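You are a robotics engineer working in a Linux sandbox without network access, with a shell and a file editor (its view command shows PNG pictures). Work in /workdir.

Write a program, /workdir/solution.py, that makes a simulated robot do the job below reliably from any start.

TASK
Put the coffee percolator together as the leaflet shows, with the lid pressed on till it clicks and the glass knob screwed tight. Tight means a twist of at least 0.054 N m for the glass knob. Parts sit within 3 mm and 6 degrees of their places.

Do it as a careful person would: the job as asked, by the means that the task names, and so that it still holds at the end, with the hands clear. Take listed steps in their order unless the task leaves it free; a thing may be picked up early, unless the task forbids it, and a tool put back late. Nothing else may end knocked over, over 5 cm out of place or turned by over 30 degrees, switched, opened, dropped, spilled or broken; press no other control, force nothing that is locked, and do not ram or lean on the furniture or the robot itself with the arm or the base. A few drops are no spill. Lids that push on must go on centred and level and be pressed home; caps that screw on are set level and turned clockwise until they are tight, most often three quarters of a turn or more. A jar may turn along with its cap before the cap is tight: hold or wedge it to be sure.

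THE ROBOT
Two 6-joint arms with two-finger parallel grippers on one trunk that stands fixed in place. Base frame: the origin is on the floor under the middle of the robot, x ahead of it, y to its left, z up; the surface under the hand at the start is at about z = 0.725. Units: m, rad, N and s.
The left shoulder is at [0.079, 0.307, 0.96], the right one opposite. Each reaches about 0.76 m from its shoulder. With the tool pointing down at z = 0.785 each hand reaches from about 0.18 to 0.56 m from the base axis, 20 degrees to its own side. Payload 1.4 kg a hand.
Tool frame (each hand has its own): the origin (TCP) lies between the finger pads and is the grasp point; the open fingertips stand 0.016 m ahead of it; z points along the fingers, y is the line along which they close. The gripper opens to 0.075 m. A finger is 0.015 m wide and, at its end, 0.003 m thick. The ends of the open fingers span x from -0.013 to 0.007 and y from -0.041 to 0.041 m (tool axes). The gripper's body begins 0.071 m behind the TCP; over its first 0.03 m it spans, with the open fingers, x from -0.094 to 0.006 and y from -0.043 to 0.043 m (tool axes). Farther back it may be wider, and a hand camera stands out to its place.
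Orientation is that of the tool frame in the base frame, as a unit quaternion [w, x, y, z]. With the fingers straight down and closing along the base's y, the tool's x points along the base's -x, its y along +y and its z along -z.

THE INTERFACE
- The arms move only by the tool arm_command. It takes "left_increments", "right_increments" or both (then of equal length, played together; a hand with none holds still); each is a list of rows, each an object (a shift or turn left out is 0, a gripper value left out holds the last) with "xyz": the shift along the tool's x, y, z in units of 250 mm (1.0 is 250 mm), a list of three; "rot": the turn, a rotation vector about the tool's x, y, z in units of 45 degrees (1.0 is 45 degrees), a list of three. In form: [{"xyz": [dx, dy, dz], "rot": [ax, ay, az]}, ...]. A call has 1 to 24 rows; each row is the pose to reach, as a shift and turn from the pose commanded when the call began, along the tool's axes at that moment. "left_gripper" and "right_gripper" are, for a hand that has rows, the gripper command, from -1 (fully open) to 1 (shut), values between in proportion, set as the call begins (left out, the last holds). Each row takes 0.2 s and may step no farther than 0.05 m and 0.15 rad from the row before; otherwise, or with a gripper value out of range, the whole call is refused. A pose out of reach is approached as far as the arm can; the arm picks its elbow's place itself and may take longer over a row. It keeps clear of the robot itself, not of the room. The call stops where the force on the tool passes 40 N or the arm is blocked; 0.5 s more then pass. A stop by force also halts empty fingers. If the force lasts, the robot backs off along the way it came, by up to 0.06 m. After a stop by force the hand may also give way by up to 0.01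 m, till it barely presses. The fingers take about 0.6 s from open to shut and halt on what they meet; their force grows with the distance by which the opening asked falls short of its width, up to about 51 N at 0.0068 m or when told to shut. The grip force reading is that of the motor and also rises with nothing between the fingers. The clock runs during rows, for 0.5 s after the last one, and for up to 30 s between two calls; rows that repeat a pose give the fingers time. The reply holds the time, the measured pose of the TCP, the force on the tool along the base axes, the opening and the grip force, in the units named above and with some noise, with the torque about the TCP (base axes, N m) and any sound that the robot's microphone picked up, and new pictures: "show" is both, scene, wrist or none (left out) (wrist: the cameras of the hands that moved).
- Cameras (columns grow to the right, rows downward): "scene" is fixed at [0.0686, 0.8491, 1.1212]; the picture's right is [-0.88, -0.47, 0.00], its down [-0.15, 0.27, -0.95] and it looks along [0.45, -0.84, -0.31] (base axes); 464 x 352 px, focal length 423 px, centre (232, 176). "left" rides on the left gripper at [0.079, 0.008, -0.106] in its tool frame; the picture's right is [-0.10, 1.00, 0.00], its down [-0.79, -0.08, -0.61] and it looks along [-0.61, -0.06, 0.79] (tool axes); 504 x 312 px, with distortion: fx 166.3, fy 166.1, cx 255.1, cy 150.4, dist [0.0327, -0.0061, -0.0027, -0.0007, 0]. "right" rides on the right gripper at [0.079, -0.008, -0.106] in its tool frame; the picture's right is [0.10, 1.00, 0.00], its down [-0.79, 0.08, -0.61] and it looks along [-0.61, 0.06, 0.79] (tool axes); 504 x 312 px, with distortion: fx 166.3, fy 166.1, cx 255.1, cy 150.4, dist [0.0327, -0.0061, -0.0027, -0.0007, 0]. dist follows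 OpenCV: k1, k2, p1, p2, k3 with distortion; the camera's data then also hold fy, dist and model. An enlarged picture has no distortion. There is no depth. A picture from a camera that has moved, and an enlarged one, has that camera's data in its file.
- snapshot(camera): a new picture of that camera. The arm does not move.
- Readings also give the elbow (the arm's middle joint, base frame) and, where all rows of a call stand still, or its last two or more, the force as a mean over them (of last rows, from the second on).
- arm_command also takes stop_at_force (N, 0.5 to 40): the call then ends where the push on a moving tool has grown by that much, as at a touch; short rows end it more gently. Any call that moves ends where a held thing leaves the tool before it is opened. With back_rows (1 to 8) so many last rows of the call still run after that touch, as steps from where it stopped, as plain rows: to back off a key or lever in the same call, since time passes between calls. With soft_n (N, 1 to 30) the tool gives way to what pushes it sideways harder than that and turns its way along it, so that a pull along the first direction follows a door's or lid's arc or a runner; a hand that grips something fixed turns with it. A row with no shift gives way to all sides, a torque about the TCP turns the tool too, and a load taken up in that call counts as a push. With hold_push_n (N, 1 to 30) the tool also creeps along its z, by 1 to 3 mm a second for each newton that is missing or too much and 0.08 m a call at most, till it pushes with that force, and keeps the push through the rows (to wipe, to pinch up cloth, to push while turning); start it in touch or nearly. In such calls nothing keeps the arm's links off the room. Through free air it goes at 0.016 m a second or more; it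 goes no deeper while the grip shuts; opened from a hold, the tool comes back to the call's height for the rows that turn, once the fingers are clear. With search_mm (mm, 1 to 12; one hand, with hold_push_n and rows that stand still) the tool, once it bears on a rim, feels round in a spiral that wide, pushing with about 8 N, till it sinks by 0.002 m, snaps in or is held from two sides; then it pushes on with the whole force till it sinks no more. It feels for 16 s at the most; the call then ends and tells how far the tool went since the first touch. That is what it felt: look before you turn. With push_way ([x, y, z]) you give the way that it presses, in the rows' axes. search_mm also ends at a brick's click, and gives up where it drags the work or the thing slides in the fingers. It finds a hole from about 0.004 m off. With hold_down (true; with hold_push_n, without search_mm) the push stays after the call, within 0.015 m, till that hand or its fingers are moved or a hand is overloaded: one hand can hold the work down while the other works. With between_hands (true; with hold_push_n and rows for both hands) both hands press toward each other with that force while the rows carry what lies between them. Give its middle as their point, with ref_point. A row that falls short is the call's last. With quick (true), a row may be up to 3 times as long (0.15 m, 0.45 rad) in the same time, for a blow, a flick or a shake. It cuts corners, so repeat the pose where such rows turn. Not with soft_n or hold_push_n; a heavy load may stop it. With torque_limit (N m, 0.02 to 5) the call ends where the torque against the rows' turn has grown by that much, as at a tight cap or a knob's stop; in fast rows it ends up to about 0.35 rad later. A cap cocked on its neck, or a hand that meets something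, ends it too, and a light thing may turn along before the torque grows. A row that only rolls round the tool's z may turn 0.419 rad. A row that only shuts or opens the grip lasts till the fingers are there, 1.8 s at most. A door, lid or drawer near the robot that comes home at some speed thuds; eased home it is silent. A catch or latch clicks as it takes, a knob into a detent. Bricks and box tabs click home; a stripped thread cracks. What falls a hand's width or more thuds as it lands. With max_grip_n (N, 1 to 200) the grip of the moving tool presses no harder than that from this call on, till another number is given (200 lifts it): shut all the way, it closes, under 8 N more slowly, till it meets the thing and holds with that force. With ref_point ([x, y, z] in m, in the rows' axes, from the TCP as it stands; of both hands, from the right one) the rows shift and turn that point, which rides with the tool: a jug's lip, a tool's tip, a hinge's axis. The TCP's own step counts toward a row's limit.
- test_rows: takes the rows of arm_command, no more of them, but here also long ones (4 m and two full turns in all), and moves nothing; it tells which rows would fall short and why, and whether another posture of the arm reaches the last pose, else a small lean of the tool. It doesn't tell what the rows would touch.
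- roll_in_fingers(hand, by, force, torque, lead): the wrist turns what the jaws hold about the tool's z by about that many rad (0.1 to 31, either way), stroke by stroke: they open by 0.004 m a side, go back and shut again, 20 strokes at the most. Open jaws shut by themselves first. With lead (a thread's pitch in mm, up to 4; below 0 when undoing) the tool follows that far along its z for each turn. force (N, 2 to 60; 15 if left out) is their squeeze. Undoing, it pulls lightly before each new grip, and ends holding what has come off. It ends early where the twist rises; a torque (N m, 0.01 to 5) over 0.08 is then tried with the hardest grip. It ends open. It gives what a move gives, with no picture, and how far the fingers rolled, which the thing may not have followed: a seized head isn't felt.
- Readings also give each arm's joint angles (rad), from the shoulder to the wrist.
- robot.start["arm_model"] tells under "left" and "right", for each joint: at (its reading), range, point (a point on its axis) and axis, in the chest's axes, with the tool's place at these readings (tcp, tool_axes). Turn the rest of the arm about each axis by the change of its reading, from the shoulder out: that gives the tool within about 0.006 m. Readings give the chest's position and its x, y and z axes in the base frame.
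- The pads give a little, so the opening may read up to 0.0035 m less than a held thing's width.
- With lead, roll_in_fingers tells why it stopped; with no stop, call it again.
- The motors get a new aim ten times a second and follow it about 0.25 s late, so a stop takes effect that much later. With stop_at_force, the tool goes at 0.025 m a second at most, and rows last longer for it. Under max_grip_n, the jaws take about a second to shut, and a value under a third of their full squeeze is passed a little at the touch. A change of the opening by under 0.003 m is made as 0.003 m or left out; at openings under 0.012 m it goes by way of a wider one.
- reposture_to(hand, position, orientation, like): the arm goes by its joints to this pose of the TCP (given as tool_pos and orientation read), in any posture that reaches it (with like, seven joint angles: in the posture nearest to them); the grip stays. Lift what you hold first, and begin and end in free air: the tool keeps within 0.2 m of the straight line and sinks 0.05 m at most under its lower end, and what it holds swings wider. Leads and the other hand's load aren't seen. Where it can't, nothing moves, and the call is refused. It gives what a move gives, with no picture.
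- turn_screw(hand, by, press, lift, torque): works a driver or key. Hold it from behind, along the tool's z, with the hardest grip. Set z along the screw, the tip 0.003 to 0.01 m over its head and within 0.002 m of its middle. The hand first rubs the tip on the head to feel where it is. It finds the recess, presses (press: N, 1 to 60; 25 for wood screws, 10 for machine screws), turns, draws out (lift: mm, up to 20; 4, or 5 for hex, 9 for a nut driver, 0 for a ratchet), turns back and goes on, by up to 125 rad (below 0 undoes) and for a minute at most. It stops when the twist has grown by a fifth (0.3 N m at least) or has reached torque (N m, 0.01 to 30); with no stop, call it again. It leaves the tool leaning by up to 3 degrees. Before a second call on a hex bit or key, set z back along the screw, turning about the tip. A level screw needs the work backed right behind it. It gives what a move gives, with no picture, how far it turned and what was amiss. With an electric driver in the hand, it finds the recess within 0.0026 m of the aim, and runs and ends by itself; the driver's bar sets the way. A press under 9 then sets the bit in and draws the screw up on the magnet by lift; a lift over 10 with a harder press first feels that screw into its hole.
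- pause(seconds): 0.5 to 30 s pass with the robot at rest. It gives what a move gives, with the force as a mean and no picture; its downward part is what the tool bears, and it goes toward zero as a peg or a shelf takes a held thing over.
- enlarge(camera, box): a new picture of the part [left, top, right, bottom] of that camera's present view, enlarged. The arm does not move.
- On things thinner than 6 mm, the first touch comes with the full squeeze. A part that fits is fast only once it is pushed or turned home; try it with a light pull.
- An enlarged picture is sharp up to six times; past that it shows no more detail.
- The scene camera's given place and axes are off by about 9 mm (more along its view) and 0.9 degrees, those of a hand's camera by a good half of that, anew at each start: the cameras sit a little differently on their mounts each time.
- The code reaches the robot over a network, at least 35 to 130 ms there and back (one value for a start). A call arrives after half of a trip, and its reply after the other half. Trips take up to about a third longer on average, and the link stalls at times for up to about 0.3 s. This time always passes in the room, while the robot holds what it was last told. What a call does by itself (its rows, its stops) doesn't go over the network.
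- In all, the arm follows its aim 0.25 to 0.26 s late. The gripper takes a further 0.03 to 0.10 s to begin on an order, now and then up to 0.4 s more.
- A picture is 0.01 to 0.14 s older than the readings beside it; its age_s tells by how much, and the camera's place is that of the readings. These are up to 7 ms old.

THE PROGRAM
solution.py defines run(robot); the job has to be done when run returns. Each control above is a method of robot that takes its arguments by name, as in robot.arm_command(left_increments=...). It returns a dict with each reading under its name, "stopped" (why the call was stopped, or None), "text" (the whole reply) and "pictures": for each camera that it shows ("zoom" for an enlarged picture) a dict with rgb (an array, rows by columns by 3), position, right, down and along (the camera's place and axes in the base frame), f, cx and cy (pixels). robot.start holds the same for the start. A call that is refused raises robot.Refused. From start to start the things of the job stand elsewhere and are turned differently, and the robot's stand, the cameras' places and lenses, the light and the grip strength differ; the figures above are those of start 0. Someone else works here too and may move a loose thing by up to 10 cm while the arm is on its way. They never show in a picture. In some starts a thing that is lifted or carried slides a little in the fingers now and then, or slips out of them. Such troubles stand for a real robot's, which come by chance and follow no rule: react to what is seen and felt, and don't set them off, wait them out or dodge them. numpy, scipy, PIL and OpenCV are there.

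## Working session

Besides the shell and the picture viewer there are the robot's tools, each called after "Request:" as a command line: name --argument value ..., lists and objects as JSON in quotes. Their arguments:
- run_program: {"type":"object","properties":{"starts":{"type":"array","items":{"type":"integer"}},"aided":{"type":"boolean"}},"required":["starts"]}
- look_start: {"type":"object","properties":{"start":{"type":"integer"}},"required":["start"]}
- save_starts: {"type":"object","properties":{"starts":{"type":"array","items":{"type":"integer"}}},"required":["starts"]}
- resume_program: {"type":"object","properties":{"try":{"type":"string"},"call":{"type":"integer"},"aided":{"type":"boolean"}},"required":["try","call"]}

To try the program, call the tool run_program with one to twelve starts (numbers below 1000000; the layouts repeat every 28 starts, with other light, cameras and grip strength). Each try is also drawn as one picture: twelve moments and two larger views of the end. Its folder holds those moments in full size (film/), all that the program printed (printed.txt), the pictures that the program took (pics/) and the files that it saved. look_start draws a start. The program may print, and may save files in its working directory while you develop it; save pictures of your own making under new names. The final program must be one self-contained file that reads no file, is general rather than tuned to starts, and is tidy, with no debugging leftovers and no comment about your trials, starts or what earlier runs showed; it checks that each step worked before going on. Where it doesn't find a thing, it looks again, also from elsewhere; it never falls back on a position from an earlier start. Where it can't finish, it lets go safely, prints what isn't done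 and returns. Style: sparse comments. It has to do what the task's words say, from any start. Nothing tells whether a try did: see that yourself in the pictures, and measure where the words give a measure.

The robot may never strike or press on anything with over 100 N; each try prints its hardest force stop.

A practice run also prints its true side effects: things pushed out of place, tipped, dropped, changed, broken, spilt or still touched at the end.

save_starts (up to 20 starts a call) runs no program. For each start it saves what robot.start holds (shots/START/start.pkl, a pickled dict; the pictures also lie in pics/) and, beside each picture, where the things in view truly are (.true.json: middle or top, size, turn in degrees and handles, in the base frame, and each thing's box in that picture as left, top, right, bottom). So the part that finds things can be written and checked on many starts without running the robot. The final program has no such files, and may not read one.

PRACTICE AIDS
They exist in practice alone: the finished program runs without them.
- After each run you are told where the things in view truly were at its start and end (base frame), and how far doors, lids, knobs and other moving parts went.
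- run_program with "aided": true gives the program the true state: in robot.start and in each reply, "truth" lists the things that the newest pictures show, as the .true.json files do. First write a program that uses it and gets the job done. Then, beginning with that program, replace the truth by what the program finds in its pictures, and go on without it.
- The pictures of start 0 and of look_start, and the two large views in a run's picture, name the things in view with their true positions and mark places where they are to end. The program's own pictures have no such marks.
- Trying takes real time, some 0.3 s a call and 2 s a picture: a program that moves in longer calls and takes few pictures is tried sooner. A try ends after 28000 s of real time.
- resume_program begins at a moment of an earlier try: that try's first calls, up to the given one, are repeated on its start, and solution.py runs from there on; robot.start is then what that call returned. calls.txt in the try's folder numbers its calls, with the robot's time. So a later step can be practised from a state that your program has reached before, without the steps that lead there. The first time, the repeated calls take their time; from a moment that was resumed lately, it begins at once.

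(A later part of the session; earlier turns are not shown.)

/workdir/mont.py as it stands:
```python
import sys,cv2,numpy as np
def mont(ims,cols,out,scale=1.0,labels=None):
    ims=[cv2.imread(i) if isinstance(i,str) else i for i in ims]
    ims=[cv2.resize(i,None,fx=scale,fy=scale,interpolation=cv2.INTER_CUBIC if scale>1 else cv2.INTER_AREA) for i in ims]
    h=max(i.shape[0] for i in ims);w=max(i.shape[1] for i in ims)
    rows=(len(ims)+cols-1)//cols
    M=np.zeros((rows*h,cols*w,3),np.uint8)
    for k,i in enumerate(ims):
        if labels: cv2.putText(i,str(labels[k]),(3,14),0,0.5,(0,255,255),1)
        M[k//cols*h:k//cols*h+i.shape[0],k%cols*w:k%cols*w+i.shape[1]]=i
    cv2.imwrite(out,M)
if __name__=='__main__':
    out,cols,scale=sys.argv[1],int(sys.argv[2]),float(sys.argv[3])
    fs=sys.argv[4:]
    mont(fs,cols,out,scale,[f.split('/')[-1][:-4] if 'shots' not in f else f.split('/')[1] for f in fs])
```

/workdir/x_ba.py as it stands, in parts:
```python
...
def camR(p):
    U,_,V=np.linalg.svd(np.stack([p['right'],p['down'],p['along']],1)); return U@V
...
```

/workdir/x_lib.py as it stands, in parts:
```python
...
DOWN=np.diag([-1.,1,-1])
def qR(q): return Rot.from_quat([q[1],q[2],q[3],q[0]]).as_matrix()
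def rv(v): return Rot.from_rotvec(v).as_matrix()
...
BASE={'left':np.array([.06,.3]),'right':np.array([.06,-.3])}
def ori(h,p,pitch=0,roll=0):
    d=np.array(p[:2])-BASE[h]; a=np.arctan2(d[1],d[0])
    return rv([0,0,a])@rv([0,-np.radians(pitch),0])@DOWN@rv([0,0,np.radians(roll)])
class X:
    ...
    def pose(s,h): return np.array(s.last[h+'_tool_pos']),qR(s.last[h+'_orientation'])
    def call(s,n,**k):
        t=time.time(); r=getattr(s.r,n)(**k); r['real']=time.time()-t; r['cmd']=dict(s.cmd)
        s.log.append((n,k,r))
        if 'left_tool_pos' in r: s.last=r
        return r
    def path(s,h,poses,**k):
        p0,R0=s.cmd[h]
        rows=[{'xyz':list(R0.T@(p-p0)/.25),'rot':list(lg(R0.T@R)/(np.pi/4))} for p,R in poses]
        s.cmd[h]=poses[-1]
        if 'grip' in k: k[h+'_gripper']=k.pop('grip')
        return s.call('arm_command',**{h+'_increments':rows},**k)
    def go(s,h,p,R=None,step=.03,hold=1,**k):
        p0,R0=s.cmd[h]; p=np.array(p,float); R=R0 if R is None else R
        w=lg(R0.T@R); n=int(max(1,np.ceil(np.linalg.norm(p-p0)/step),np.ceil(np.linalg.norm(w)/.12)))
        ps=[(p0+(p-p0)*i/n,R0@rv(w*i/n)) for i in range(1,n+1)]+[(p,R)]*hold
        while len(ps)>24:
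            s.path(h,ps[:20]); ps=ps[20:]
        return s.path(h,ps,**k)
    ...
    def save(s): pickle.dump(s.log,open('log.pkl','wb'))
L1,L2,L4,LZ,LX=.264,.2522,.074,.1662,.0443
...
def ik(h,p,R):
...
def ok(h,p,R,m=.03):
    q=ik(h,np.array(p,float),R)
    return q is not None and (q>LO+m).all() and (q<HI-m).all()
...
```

```bash
cd /workdir; cat >> x_lib.py <<'E'
def axes(h,p,R):
    q=ik(h,p,R); u=np.array([np.cos(q[0]),np.sin(q[0]),0]); n=np.array([-u[1],u[0],0]); Z=np.array([0,0,1.])
    d=lambda t:u*np.sin(t)+Z*np.cos(t)
    b=np.r_[BASE[h],.96]; s=b+.02*u; e=s+L1*d(q[1]); w=e+L2*d(q[1]+q[2]-.2402); t=q[1]+q[2]+q[3]; c=w+L4*d(t)
    return np.array([b,s,e,w,c,c]),np.array([Z,n,n,n,d(t-np.pi/2),R[:,2]]),q
E
cat > x_ba3.py <<'E'
import sys; sys.path.insert(0,'/workdir')
from x_ba import *
np.set_printoptions(precision=2,suppress=True,linewidth=200)
run=sys.argv[1]
L=pickle.load(open(run+'/log.pkl','rb')); M=pickle.load(open(run+'/M.pkl','rb')); xf=pickle.load(open(run+'/x.pkl','rb'))
V=[(h,r) for h in('left','right') for _,_,r in L]; n=len(V)
R0=np.array([camR(r['pictures'][h]) for h,r in V]); C0=np.array([r['pictures'][h]['position'] for h,r in V])
I,J=M[:,0].astype(int),M[:,1].astype(int); a,b=M[:,2:5],M[:,5:8]
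def resx(x):
    R=Rot.from_rotvec(x[:,:3]).as_matrix()@R0; C=C0+x[:,3:]
    da=np.einsum('nij,nj->ni',R[I],a); db=np.einsum('nij,nj->ni',R[J],b)
    ta=(.725-C[I,2])/da[:,2]; tb=(.725-C[J,2])/db[:,2]
    return ((C[I]+da*ta[:,None])-(C[J]+db*tb[:,None]))[:,:2]/(.001*(ta+tb)/.7)[:,None]
def basis(mode):
    B=[]
    for k,(h,r) in enumerate(V):
        p=np.array(r[h+'_tool_pos']); Rt=qR(r[h+'_orientation']); P,A,q=axes(h,p,Rt)
        cols=[np.r_[A[j],np.cross(A[j],C0[k]-P[j])] for j in range(6)]; sg=[.03]*6
        cols+=[np.r_[Rt[:,j],0,0,0] for j in range(3)]+[np.r_[0,0,0,Rt[:,j]] for j in range(3)]; sg+=[.007]*3+[.003]*3
        if 'f' in mode:
            com=p-.12*Rt[:,2]-.04*Rt[:,0]
            for j in (1,2,3,4): cols.append(cols[j]*(np.cross(com-P[j],[0,0,-1])@A[j])); sg.append(.1)
        if 'b' in mode:
            prev=V[k-1][1] if k%31 else r
            q0=ik(h,np.array(prev[h+'_tool_pos']),qR(prev[h+'_orientation']))
            for j in range(6): cols.append(cols[j]*np.clip((q-q0)[j]/.02,-1,1)); sg.append(.01)
        if 't' in mode:
            cols+=[np.r_[0,0,0,np.eye(3)[j]] for j in range(3)]; sg+=[.005]*3
            cols+=[np.r_[np.eye(3)[j],np.cross(np.eye(3)[j],C0[k]-P[0])] for j in range(2)]; sg+=[.01]*2
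        c=np.array(cols).T; z=np.zeros_like(c); B.append(np.hstack([c,z] if h=='left' else [z,c]))
    return np.array(B),np.array(sg*2)
print('free',np.median(np.linalg.norm(resx(xf),axis=1)))
for mode in ('','f','b','t','fbt'):
    B,sg=basis(mode); th=np.zeros(len(sg))
    for it in range(16):
        r=resx(B@th); s=max(.6,20*.7**it); w=np.sqrt(1/(1+(r**2).sum(1)/s**2))[:,None]*.1
        Jm=np.stack([((resx(B@(th+1e-6*e))-r)/1e-6*w).ravel() for e in np.eye(len(th))],1)
        th-=np.linalg.solve(Jm.T@Jm+np.diag(1/sg**2),Jm.T@(r*w).ravel()+th/sg**2)
    print(mode,'med',np.median(np.linalg.norm(resx(B@th),axis=1)).round(3))
    for t in th.reshape(2,-1): print('   dq',np.degrees(t[:6]),'cam',np.degrees(t[6:9]),t[9:12]*1000,np.degrees(t[12:]))
E
export OMP_NUM_THREADS=1; python3 x_ba3.py runs/004_start0 >/tmp/o0 & python3 x_ba3.py runs/004_start2 >/tmp/o2; wait; cat /tmp/o0 /tmp/o2;  python3 x_ba3.py runs/004_start5
```

```text
free 0.8553395721124484
 med 1.465
   dq [-1.07  0.52 -0.15 -0.97  1.27 -0.38] cam [-0.25 -0.05 -0.07] [ 1.91  1.53 -2.06] []
   dq [-1.32  0.3   0.57  1.98 -0.13  0.66] cam [ 0.41 -0.15  0.08] [ 4.3  -1.28 -4.56] []
f med 1.405
   dq [-1.38 -0.3   0.   -0.83  1.39 -0.43] cam [-0.25 -0.06 -0.07] [ 0.69  1.23 -0.76] [ 2.55  0.42  1.87 -0.14]
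   dq [-0.98 -0.56  0.33  2.3  -0.13  0.63] cam [ 0.39 -0.06  0.08] [ 2.77 -1.28 -0.67] [ 1.36  1.16  2.81 -0.16]
b med 1.348
   dq [-1.22  0.57 -0.11 -1.    1.25 -0.36] cam [-0.26 -0.05 -0.07] [ 1.56  1.4  -2.  ] [-0.05 -0.04 -0.05 -0.05 -0.05 -0.03]
   dq [-1.22  0.51  0.48  1.96 -0.17  0.59] cam [ 0.38 -0.14  0.08] [ 3.76 -1.57 -4.65] [-0.07 -0.05 -0.05 -0.01 -0.05 -0.01]
t med 1.425
   dq [-0.9   0.56 -0.08 -1.06  1.3  -0.39] cam [-0.25 -0.05 -0.07] [ 1.91  1.5  -2.04] [-0.09  0.05  0.04 -0.1  -0.  ]
   dq [-0.98  0.28  0.31  2.24 -0.14  0.65] cam [ 0.42 -0.18  0.07] [ 4.43 -1.2  -4.62] [ 0.09 -0.05 -0.17  0.12 -0.11]
fbt med 1.26
   dq [-1.12 -0.12 -0.04 -0.94  1.34 -0.4 ] cam [-0.26 -0.04 -0.06] [ 0.62  1.14 -0.74] [ 2.19  0.42  2.27 -0.19 -0.06 -0.04 -0.03 -0.03 -0.04 -0.03 -0.09  0.    0.02 -0.11  0.04]
   dq [-0.63 -0.29  0.04  2.34 -0.14  0.54] cam [ 0.38 -0.05  0.08] [ 2.02 -1.42 -0.46] [ 1.45  1.54  2.9  -0.19 -0.08 -0.05 -0.04 -0.01 -0.05 -0.02  0.09 -0.   -0.1   0.06 -0.25]
free 0.9219244676579889
 med 1.61
   dq [-0.5   0.31 -0.9  -3.   -1.11  2.27] cam [-0.14 -0.06  0.08] [ 4.15  1.37 -6.19] []
   dq [-0.06  0.63 -0.4   1.03 -0.5  -0.41] cam [-0.07 -0.03 -0.04] [ 7.59 -0.11 -8.75] []
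f med 1.521
   dq [-0.12 -1.24 -1.04 -2.82 -0.99  2.23] cam [-0.07  0.07  0.07] [ 2.11  1.35 -2.27] [ 3.16  1.84  5.06 -0.32]
   dq [-0.07 -1.37  0.09  1.32 -0.55 -0.43] cam [-0.14  0.1  -0.03] [ 4.51 -0.12 -2.97] [ 3.19  1.11  4.02 -0.73]
b med 1.559
   dq [-0.58  0.33 -0.77 -2.96 -0.88  2.24] cam [-0.11 -0.03  0.07] [ 2.95  1.54 -5.12] [-0.04 -0.11 -0.14 -0.05 -0.03  0.01]
   dq [-0.03  0.58 -0.36  1.11 -0.5  -0.44] cam [-0.1  -0.02 -0.03] [ 6.87 -0.32 -8.13] [-0.01 -0.06 -0.06 -0.03  0.   -0.07]
t med 1.581
   dq [-0.46  0.26 -1.01 -2.88 -1.12  2.26] cam [-0.14 -0.06  0.08] [ 4.16  1.39 -6.23] [-0.01  0.   -0.01  0.03  0.16]
   dq [-0.1   0.71 -0.22  0.86 -0.51 -0.4 ] cam [-0.07 -0.03 -0.04] [ 7.53 -0.02 -8.68] [ 0.01 -0.   -0.08  0.18 -0.37]
fbt med 1.424
   dq [-0.21 -0.93 -1.01 -2.87 -0.95  2.26] cam [-0.05  0.08  0.07] [ 1.67  1.43 -2.15] [ 2.64  1.48  5.24 -0.38 -0.07 -0.06 -0.07 -0.03 -0.03 -0.02 -0.01 -0.    0.03  0.04  0.06]
   dq [-0.07 -0.75 -0.06  1.08 -0.53 -0.46] cam [-0.14  0.13 -0.03] [ 4.24 -0.06 -2.25] [ 2.47  1.47  4.52 -0.65 -0.03 -0.04 -0.03 -0.02 -0.   -0.09  0.01  0.   -0.02  0.11 -0.51]
free 1.1201865789800047
 med 1.622
   dq [-1.31  0.75 -0.41 -2.15 -1.09  0.07] cam [-0.17 -0.59 -0.07] [-2.18  1.88  0.58] []
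   dq [-1.6   0.76 -0.12  1.94 -0.82 -1.97] cam [ 0.26 -0.05 -0.12] [ 4.17  0.03 -5.97] []
f med 1.575
   dq [-1.58  0.42 -0.14 -2.13 -1.09  0.07] cam [-0.17 -0.58 -0.07] [-2.59  1.76  1.13] [ 0.6  -0.43  1.08  0.3 ]
   dq [-1.55 -0.68 -0.13  2.12 -0.77 -1.99] cam [ 0.28  0.07 -0.12] [ 2.11  0.21 -1.56] [ 2.24  1.78  2.96 -0.26]
b med 1.57
   dq [-1.43  0.8  -0.35 -2.21 -1.08  0.11] cam [-0.17 -0.57 -0.07] [-2.48  1.93  0.74] [-0.02 -0.03 -0.03 -0.01 -0.04 -0.03]
   dq [-1.47  0.83 -0.08  1.88 -0.87 -1.98] cam [ 0.25 -0.06 -0.11] [ 3.84 -0.28 -6.03] [-0.01 -0.06 -0.06 -0.01  0.02 -0.02]
t med 1.611
   dq [-1.08  0.65 -0.51 -2.04 -1.1   0.06] cam [-0.17 -0.59 -0.08] [-2.09  1.91  0.43] [-0.11  0.05 -0.01  0.03  0.14]
   dq [-1.03  0.71 -0.1   1.95 -0.78 -1.97] cam [ 0.28 -0.04 -0.12] [ 4.11 -0.03 -5.97] [ 0.11 -0.05 -0.07 -0.1  -0.19]
fbt med 1.518
   dq [-1.1   0.22 -0.1  -1.94 -1.08  0.11] cam [-0.16 -0.59 -0.07] [-2.72  1.89  0.47] [ 0.8  -1.04  1.02  0.18 -0.03 -0.03 -0.03 -0.01 -0.05 -0.03 -0.1  -0.03 -0.09  0.04  0.22]
   dq [-0.95 -0.33 -0.12  1.89 -0.79 -2.  ] cam [ 0.28  0.05 -0.12] [ 1.9   0.07 -1.36] [ 2.08  1.89  3.38 -0.15 -0.01 -0.06 -0.04 -0.    0.02 -0.04  0.1   0.03  0.02 -0.03 -0.22]
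```

```bash
cd /workdir; cat >> x_lib.py <<'E'
def camR(p):
    U,_,V=np.linalg.svd(np.stack([p['right'],p['down'],p['along']],1)); return U@V
def proj(p,P,R=None,C=None):
    R=camR(p) if R is None else R; C=p['position'] if C is None else C
    c=(P-C)@R; z=np.maximum(c[...,2],1e-3); x,y=c[...,0]/z,c[...,1]/z
    if 'dist' in p:
        k1,k2,p1,p2,k3=p['dist']; r=np.minimum(x*x+y*y,4); g=1+k1*r+k2*r*r
        x,y=x*g+2*p1*x*y+p2*(r+2*x*x),y*g+p1*(r+2*y*y)+2*p2*x*y
    return np.stack([p['f']*x+p['cx'],p.get('fy',p['f'])*y+p['cy']],-1)
def zoom(x,cam,P,half):
    p=x.r.start['pictures'][cam] if cam=='scene' else x.call('snapshot',camera=cam)['pictures'][cam]
    P=np.array(P,float); u,v=proj(p,P); s=half*p['f']/((P-p['position'])@p['along']); H,W=p['rgb'].shape[:2]
    a,b=s*W/H,s
    u=np.clip(u,a,W-a);v=np.clip(v,b,H-b)
    return x.call('enlarge',camera=cam,box=[int(u-a),int(v-b),int(u+a),int(v+b)])
E
cat > solution.py <<'E'
import sys,os; sys.path.insert(0,'/workdir')
from x_lib import *
def run(robot):
    x=X(robot); T={t['name'].split()[-1]:np.array(t['centre']) for t in robot.start['truth']}
    S=robot.start['pictures']['scene']
    p=np.array([.33,.42,1.04]); 
    # gripper seen along its y and x
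    d=p-S['position']; a=np.arctan2(d[1],d[0])
    for yaw in (a+np.pi/2,a):
        R=rv([0,0,yaw])@DOWN
        p=np.array([.3,.42,.99])
        print(ok('left',p,R))
        x.go('left',p,R); zoom(x,'scene',p+[0,0,.06],.1); zoom(x,'scene',p+[0,0,.02],.045)
    x.go('left',p,R,grip=1,hold=4); zoom(x,'scene',p+[0,0,.02],.045)
    x.go('left',p,ori('left',p),hold=1); zoom(x,'left',p,.03)
    x.go('left',p,grip=-1,hold=4); zoom(x,'left',p,.035)
    for h,n,hh in (('left','pot',.07),('left','stem',.08),('left','basket',.045),('left','plate',.045),('right','lid',.06),('right','disc',.035),('right','spring',.02),('right','knob',.025)):
        c=T[n]; 
        for back,z in ((.0,.13),(.06,.05)) if n not in('pot','stem') else ((-.05,.14),(.06,.12)):
            d=c[:2]-BASE[h]; d/=np.linalg.norm(d)
            p=np.r_[c[:2]-d*back,c[2]+z]
            if back==0: p[:2]+=d*.04
            if h=='left' and n in ('basket','plate'): p[2]=max(p[2],.91 if back==0 else .80)
            pit=next(t for t in range(-5,60) if ok(h,p,ori(h,p,t),.06))
            q=x.cmd[h][0]; q2=np.r_[q[:2],max(q[2],.92)]; 
            x.go(h,q2,ori(h,q2,25)); q2=np.r_[p[:2],max(p[2],.92)]; x.go(h,q2,ori(h,q2,25))
            r=x.go(h,p,ori(h,p,pit),hold=2); 
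            if 'reach' in r['text'] or r['stopped']: print(n,r['text'])
            zoom(x,h,c,hh)
    x.save()
E
```

```text
(no output)
```

Request:
run_program --starts '[0]' --aided true

```text
start 0: the program ran to its end; ended at 101 s after 94 calls; force stops 0; side effects: none; picture: runs/005_start0/film.png
truly, at the start (base frame, m): percolator pot middle [0.386, 0.041, 0.792], turned -59.0 degrees; pump stem middle [0.524, 0.245, 0.804], turned -127.0 degrees; basket spring middle [0.374, -0.177, 0.741], turned 126.0 degrees; grounds basket middle [0.39, 0.214, 0.753], turned -170.0 degrees; filter disc middle [0.32, -0.242, 0.738], turned -110.0 degrees; spreader plate middle [0.443, 0.411, 0.742], turned 158.0 degrees; percolator lid middle [0.518, -0.178, 0.749], turned 102.0 degrees; glass knob middle [0.452, -0.366, 0.74], turned -108.0 degrees; blue prep board middle [0.438, 0.32, 0.729], turned -83.0 degrees; teal prep board middle [0.433, -0.205, 0.729], turned -92.0 degrees; yellow beaker middle [0.535, -0.45, 0.769], turned -90.0 degrees
truly, at the end (base frame, m): percolator pot middle [0.386, 0.041, 0.792], turned -59.0 degrees; pump stem middle [0.524, 0.245, 0.804], turned -127.0 degrees; basket spring middle [0.374, -0.177, 0.741], turned 126.0 degrees; grounds basket middle [0.39, 0.214, 0.753], turned -170.0 degrees; filter disc middle [0.32, -0.242, 0.738], turned -110.0 degrees; spreader plate middle [0.443, 0.411, 0.742], turned 158.0 degrees; percolator lid middle [0.518, -0.178, 0.749], turned 102.0 degrees; glass knob middle [0.452, -0.366, 0.74], turned -108.0 degrees; blue prep board middle [0.438, 0.32, 0.729], turned -83.0 degrees; teal prep board middle [0.433, -0.205, 0.729], turned -92.0 degrees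; yellow beaker middle [0.535, -0.45, 0.769], turned -90.0 degrees; green beaker middle [0.63, -0.405, 0.769], turned -90.0 degrees; yellow beaker lid middle [0.525, -0.555, 0.735], turned -90.0 degrees; green beaker lid middle [0.525, -0.65, 0.735], turned -90.0 degrees; purple beaker middle [0.725, -0.45, 0.769], turned -90.0 degrees; cup caddy middle [0.654, -0.65, 0.741], turned -90.0 degrees
True
True
```

```bash
cd /workdir; Z=($(ls runs/005_start0/pics/*zoom.png)); python3 mont.py v/a.png 3 1.2 ${Z[@]:0:7}; python3 mont.py v/b.png 4 1 ${Z[@]:7}
```

```text
(no output)
```

View /workdir/v/a.png

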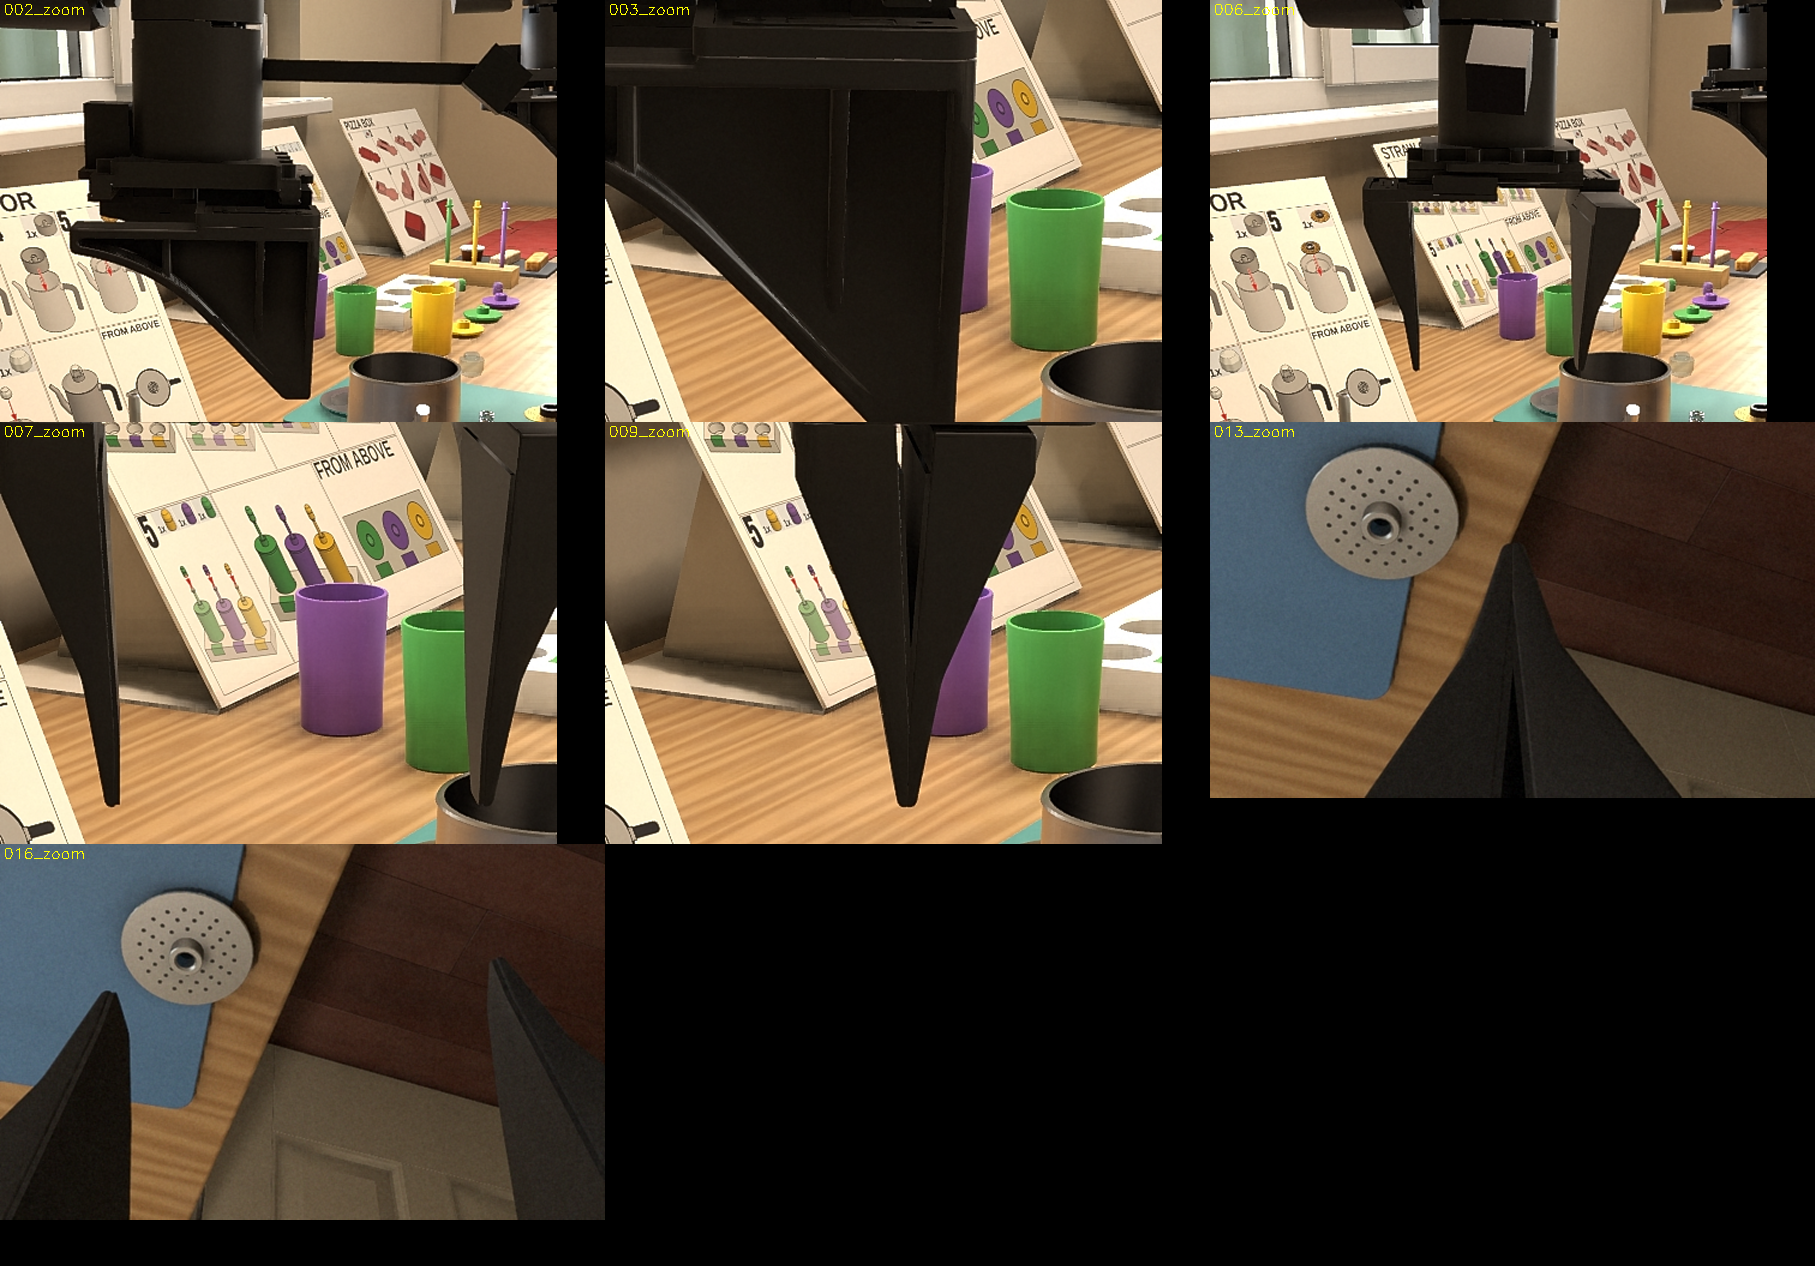

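View /workdir/v/b.png

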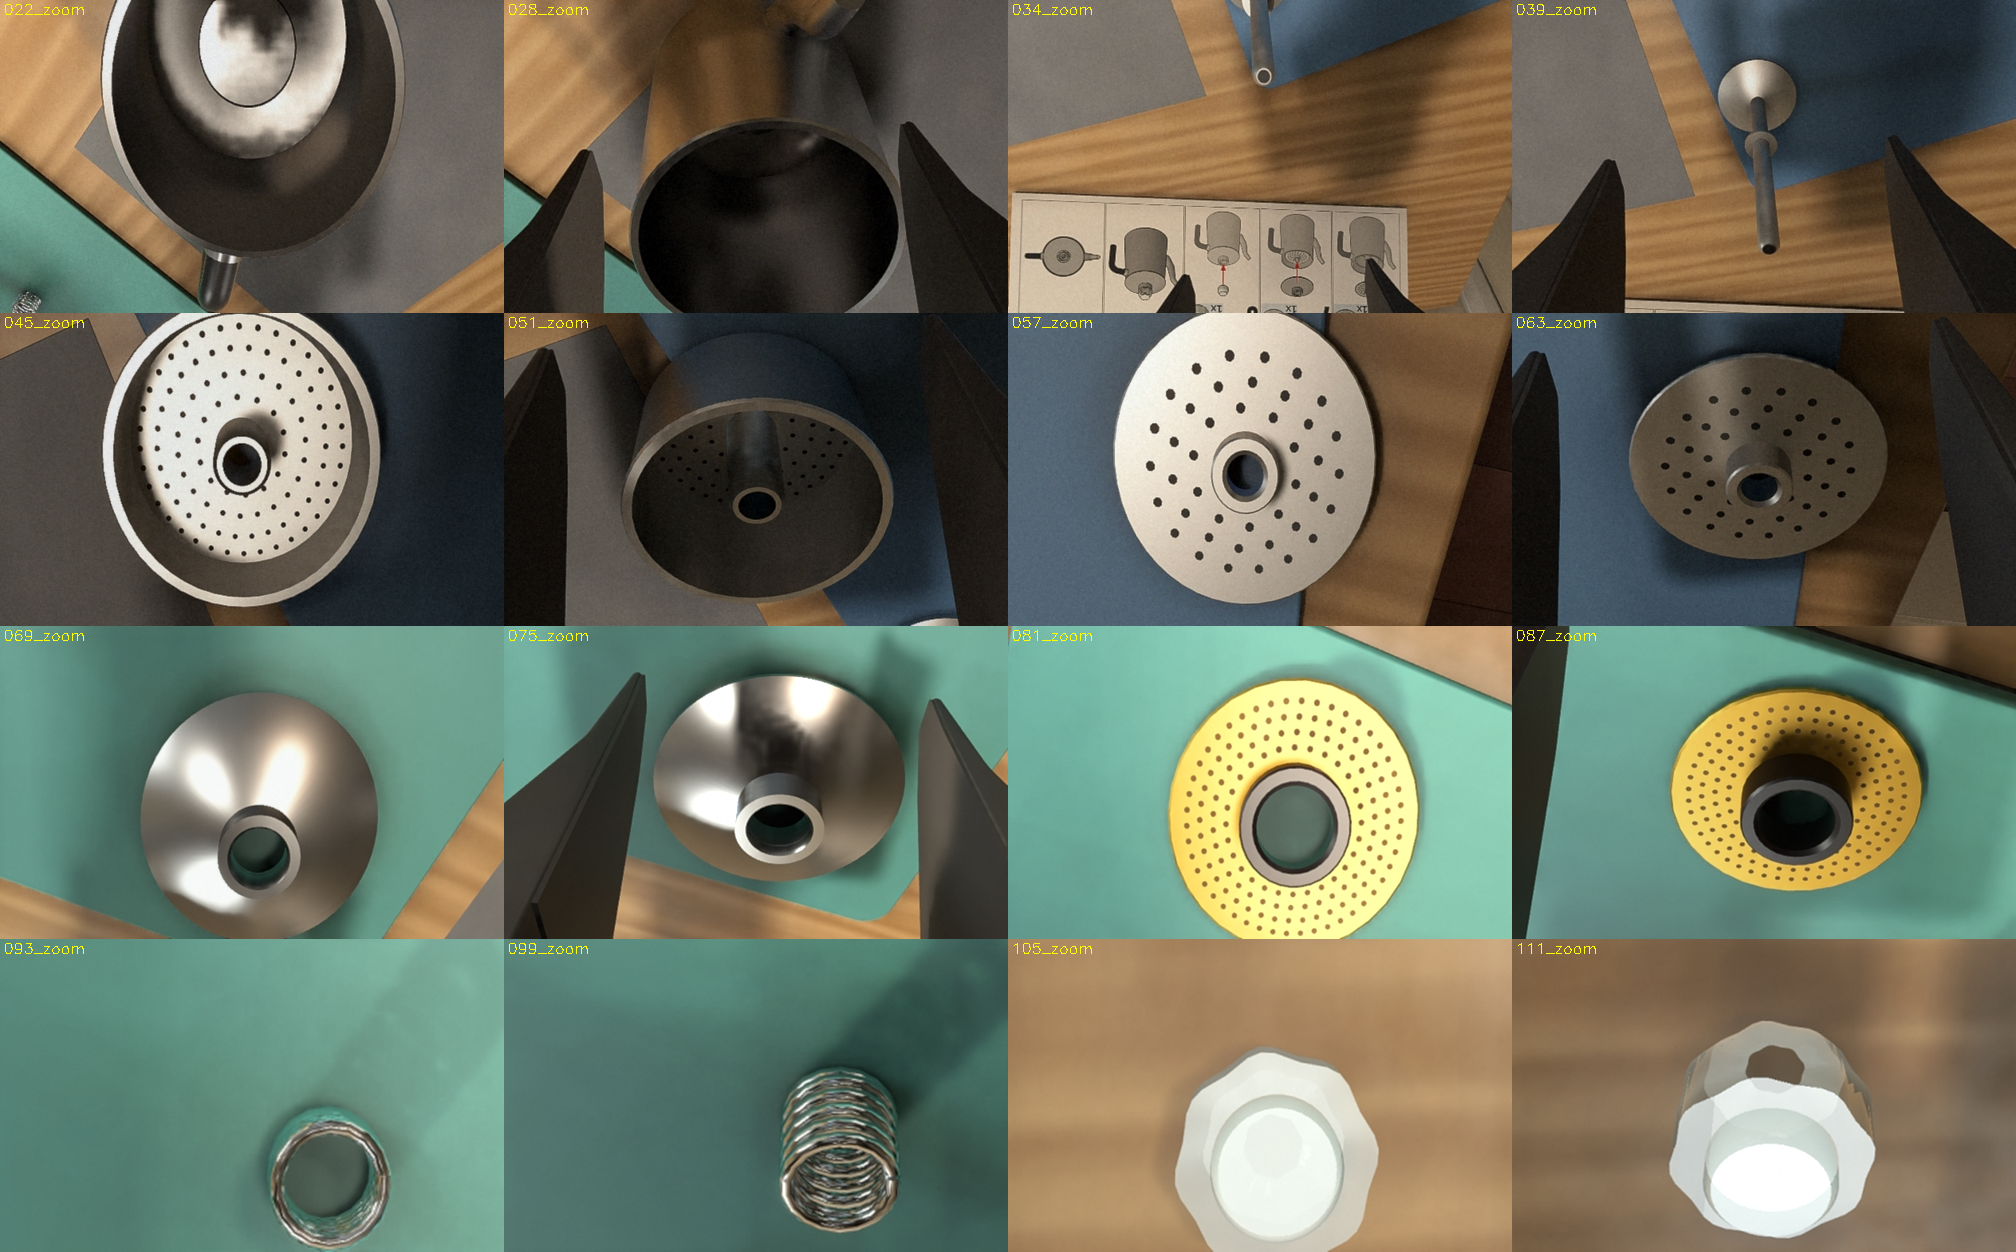

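```bash
cd /workdir; cat >> x_lib.py <<'E'
def fk(h,q):
    u=np.array([np.cos(q[0]),np.sin(q[0]),0]); n=np.array([-u[1],u[0],0]); Z=np.array([0,0,1.])
    d=lambda t:u*np.sin(t)+Z*np.cos(t); t=q[1]+q[2]+q[3]
    w=np.r_[BASE[h],.96]+.02*u+L1*d(q[1])+L2*d(q[1]+q[2]-.2402)+L4*d(t)
    s=q[4]-np.pi/2; z=d(t)*np.cos(s)+n*np.sin(s); x0=np.cross(n,z); x0/=np.linalg.norm(x0)
    x=x0*np.cos(q[5])+np.cross(z,x0)*np.sin(q[5]); R=np.stack([x,np.cross(z,x),z],1)
    return w+LZ*z+LX*x,R
E
cat > solution.py <<'E'
import sys,os; sys.path.insert(0,'/workdir')
from x_lib import *
np.set_printoptions(precision=1,suppress=True,linewidth=200)
def run(robot):
    x=X(robot); h='left'
    p=np.array([.45,.2,.95]); R=ori(h,p,22); x.go(h,p,R); q0=ik(h,p,R)
    def step(dq,hold=0):
        r=x.path(h,[fk(h,q0+np.array(dq)*1e-3)]*(1+hold)); q=ik(h,*x.pose(h))
        print(np.array(dq)*1.,(q-q0)*1e3,(x.pose(h)[0]-p)*1e3,r[h+'_ft_force'],r['time_s'])
    for s in (40,40,36,32,28,24,20,16,12,8,4,0,-4,-8,-8,-4,-2,0,2,4,6,8,10,12,14,16):
        step([s]*6)
    r=x.call('pause',seconds=5); print((ik(h,*x.pose(h))-q0)*1e3)
    for k in range(3):
        amp=[20,-16,13,-10,8,-6,4,-3,2,-1,0]
        x.path(h,[fk(h,q0+(a+5*k)*1e-3) for a in amp for _ in range(2)]); print('dither',5*k,(ik(h,*x.pose(h))-q0)*1e3,(x.pose(h)[0]-p)*1e3)
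    x.save()
E
```

```text
(no output)
```

Request:
run_program --starts '[2]'

```text
start 2: the program ran to its end; ended at 44 s after 31 calls; force stops 0; side effects: none; picture: runs/006_start2/film.png
truly, at the start (base frame, m): percolator pot middle [0.541, 0.194, 0.792], turned -77.0 degrees; pump stem middle [0.507, 0.42, 0.804], turned 99.0 degrees; basket spring middle [0.294, 0.012, 0.733], turned 47.0 degrees; grounds basket middle [0.263, 0.347, 0.753], turned -177.0 degrees; filter disc middle [0.453, -0.15, 0.738], turned -55.0 degrees; spreader plate middle [0.346, 0.504, 0.742], turned 106.0 degrees; percolator lid middle [0.43, 0.002, 0.749], turned 88.0 degrees; glass knob middle [0.312, -0.134, 0.748], turned 151.0 degrees; teal prep board middle [0.444, -0.083, 0.729], turned -70.0 degrees; blue prep board middle [0.396, 0.431, 0.729], turned -87.0 degrees; yellow beaker middle [0.535, -0.35, 0.769], turned -90.0 degrees
truly, at the end (base frame, m): percolator pot middle [0.541, 0.194, 0.792], turned -77.0 degrees; pump stem middle [0.507, 0.42, 0.804], turned 99.0 degrees; basket spring middle [0.294, 0.012, 0.733], turned 47.0 degrees; grounds basket middle [0.263, 0.347, 0.753], turned -177.0 degrees; filter disc middle [0.453, -0.15, 0.738], turned -55.0 degrees; spreader plate middle [0.346, 0.504, 0.742], turned 106.0 degrees; percolator lid middle [0.43, 0.002, 0.749], turned 88.0 degrees; glass knob middle [0.312, -0.134, 0.748], turned 151.0 degrees; teal prep board middle [0.444, -0.083, 0.729], turned -70.0 degrees; blue prep board middle [0.396, 0.431, 0.729], turned -87.0 degrees; percolator leaflet middle [0.772, 0.116, 0.858], turned -101.0 degrees; yellow beaker middle [0.535, -0.35, 0.769], turned -90.0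 degrees
 36. 36. 36. 36.] [37.5 35.5 42.8 31.1 38.7 36.8] [-14.4  26.8 -26.4] [2.0, 0.0, -0.5] 4.4
[32. 32. 32. 32. 32. 32.] [32.9 33.8 35.1 29.8 32.9 31.9] [-12.5  23.4 -23.7] [4.6, -0.1, 0.4] 5.3
[28. 28. 28. 28. 28. 28.] [27.7 31.7 27.9 29.  33.1 29. ] [-10.7  20.8 -20.9] [-2.4, 1.2, -0.5] 6.1
[24. 24. 24. 24. 24. 24.] [26.  20.6 32.7 18.3 25.6 24.7] [ -9.6  18.4 -17.9] [2.5, 0.4, 0.5] 6.8
[20. 20. 20. 20. 20. 20.] [18.4 16.2 30.3 14.9 26.6 19.6] [ -8.7  15.1 -15.5] [1.5, -0.4, -0.2] 7.7
[16. 16. 16. 16. 16. 16.] [19.  11.9 23.4 12.7 15.9 18.9] [ -6.6  13.  -11.9] [1.3, -0.2, -0.2] 8.5
[12. 12. 12. 12. 12. 12.] [10.5  9.7 17.6 10.4 15.5 12.7] [-5.3  8.9 -9.3] [0.9, 1.0, -1.6] 9.3
[8. 8. 8. 8. 8. 8.] [ 7.9  6.7 12.3  9.9 11.4  9.6] [-4.2  6.7 -6.6] [0.4, 0.6, -0.5] 10.1
[4. 4. 4. 4. 4. 4.] [ 5.3  1.8 10.2  3.6  3.9  6. ] [-2.7  3.8 -3.9] [0.3, 0.0, -0.3] 10.8
[0. 0. 0. 0. 0. 0.] [ 0.3 -4.4  5.2 -1.7  3.7  1.3] [-0.7  1.   0.2] [4.5, -0.3, -0.2] 11.6
[-4. -4. -4. -4. -4. -4.] [-2.3 -6.6  1.1 -4.2 -0.6  0.1] [ 0.5 -1.2  2.4] [2.2, -1.3, 0.6] 12.4
[-8. -8. -8. -8. -8. -8.] [-3.7 -9.  -6.  -6.  -8.6 -2.7] [ 2.2 -3.7  5.6] [-1.9, 0.2, -2.2] 13.2
[-8. -8. -8. -8. -8. -8.] [-4.8 -9.  -9.1 -4.8 -7.9 -3.7] [ 2.6 -4.2  6.5] [-0.7, 0.7, -0.9] 14.0
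[-4. -4. -4. -4. -4. -4.] [-2.8 -7.5  2.4 -9.1 -3.  -5. ] [ 1.1 -2.2  2.6] [-3.3, 1.3, -1.1] 14.9
[-2. -2. -2. -2. -2. -2.] [-2.2 -1.6 -5.   0.4 -2.3 -4.2] [ 0.8 -1.7  2.1] [-2.7, 0.1, 0.0] 15.7
[0. 0. 0. 0. 0. 0.] [ 0.1 -0.8  2.2 -1.1 -1.9 -2.1] [-0.4 -0.3 -0.3] [2.3, -0.4, 0.3] 16.5
[2. 2. 2. 2. 2. 2.] [ 0.6  0.3  0.6  4.4  3.6 -2.8] [-1.   1.  -0.5] [-4.0, 0.4, -0.3] 17.3
[4. 4. 4. 4. 4. 4.] [ 0.6 -1.6  9.   0.3  7.3 -2.1] [-2.   1.9 -2.1] [0.2, -0.6, -0.5] 18.1
[6. 6. 6. 6. 6. 6.] [ 3.1  7.8  1.8 10.1  5.3 -2.3] [-2.4  2.7 -4. ] [-2.4, 0.0, -1.1] 18.9
[8. 8. 8. 8. 8. 8.] [ 8.5  3.8 13.6  4.5  5.1  3.1] [-3.5  5.4 -5.7] [1.9, -1.0, 1.3] 19.7
[10. 10. 10. 10. 10. 10.] [ 8.2  5.9 13.5  7.4 10.3  5.5] [-4.   6.4 -6.6] [2.9, -1.1, 1.9] 20.5
[12. 12. 12. 12. 12. 12.] [ 7.7  9.  11.9 10.6 16.2  4. ] [-4.2  7.2 -7.4] [1.1, -0.5, -0.1] 21.3
[14. 14. 14. 14. 14. 14.] [11.7 12.6 12.9 14.3 16.3  5.7] [-5.   9.1 -9.2] [2.7, -1.4, 1.7] 22.1
[16. 16. 16. 16. 16. 16.] [16.  12.9 22.4 10.5 16.1  9.9] [ -6.2  11.3 -11.9] [1.9, -1.0, 1.2] 22.9
[16.2 12.5 23.4 10.  16.1 10.1]
dither 0 [ 1.  -3.   1.7 -1.9  2.1 -0.4] [0.2 0.7 0.7]
dither 5 [ 2.6  3.4  5.2  5.2  7.8 -0.1] [-2.   2.9 -3.1]
dither 10 [13.   6.7 14.1  5.9 10.2 12.5] [-3.3  8.5 -7. ]
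```

```bash
cd /workdir; cat runs/006_start2/printed.txt | cut -c30- | head -22
```

```text
.9 41.5 39.3 37.1 41.8 35.2] [-14.8  28.3 -27.7] [-0.3, 0.0, 1.7] 2.8
.  41.5 39.2 37.1 42.1 33.3] [-14.8  28.3 -27.7] [0.5, 0.4, 0.8] 3.6
.5 35.5 42.8 31.1 38.7 36.8] [-14.4  26.8 -26.4] [2.0, 0.0, -0.5] 4.4
.9 33.8 35.1 29.8 32.9 31.9] [-12.5  23.4 -23.7] [4.6, -0.1, 0.4] 5.3
.7 31.7 27.9 29.  33.1 29. ] [-10.7  20.8 -20.9] [-2.4, 1.2, -0.5] 6.1
.  20.6 32.7 18.3 25.6 24.7] [ -9.6  18.4 -17.9] [2.5, 0.4, 0.5] 6.8
.4 16.2 30.3 14.9 26.6 19.6] [ -8.7  15.1 -15.5] [1.5, -0.4, -0.2] 7.7
.  11.9 23.4 12.7 15.9 18.9] [ -6.6  13.  -11.9] [1.3, -0.2, -0.2] 8.5
.5  9.7 17.6 10.4 15.5 12.7] [-5.3  8.9 -9.3] [0.9, 1.0, -1.6] 9.3
7 12.3  9.9 11.4  9.6] [-4.2  6.7 -6.6] [0.4, 0.6, -0.5] 10.1
8 10.2  3.6  3.9  6. ] [-2.7  3.8 -3.9] [0.3, 0.0, -0.3] 10.8
4  5.2 -1.7  3.7  1.3] [-0.7  1.   0.2] [4.5, -0.3, -0.2] 11.6
.3 -6.6  1.1 -4.2 -0.6  0.1] [ 0.5 -1.2  2.4] [2.2, -1.3, 0.6] 12.4
.7 -9.  -6.  -6.  -8.6 -2.7] [ 2.2 -3.7  5.6] [-1.9, 0.2, -2.2] 13.2
.8 -9.  -9.1 -4.8 -7.9 -3.7] [ 2.6 -4.2  6.5] [-0.7, 0.7, -0.9] 14.0
.8 -7.5  2.4 -9.1 -3.  -5. ] [ 1.1 -2.2  2.6] [-3.3, 1.3, -1.1] 14.9
.2 -1.6 -5.   0.4 -2.3 -4.2] [ 0.8 -1.7  2.1] [-2.7, 0.1, 0.0] 15.7
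8  2.2 -1.1 -1.9 -2.1] [-0.4 -0.3 -0.3] [2.3, -0.4, 0.3] 16.5
3  0.6  4.4  3.6 -2.8] [-1.   1.  -0.5] [-4.0, 0.4, -0.3] 17.3
6  9.   0.3  7.3 -2.1] [-2.   1.9 -2.1] [0.2, -0.6, -0.5] 18.1
8  1.8 10.1  5.3 -2.3] [-2.4  2.7 -4. ] [-2.4, 0.0, -1.1] 18.9
8 13.6  4.5  5.1  3.1] [-3.5  5.4 -5.7] [1.9, -1.0, 1.3] 19.7
```

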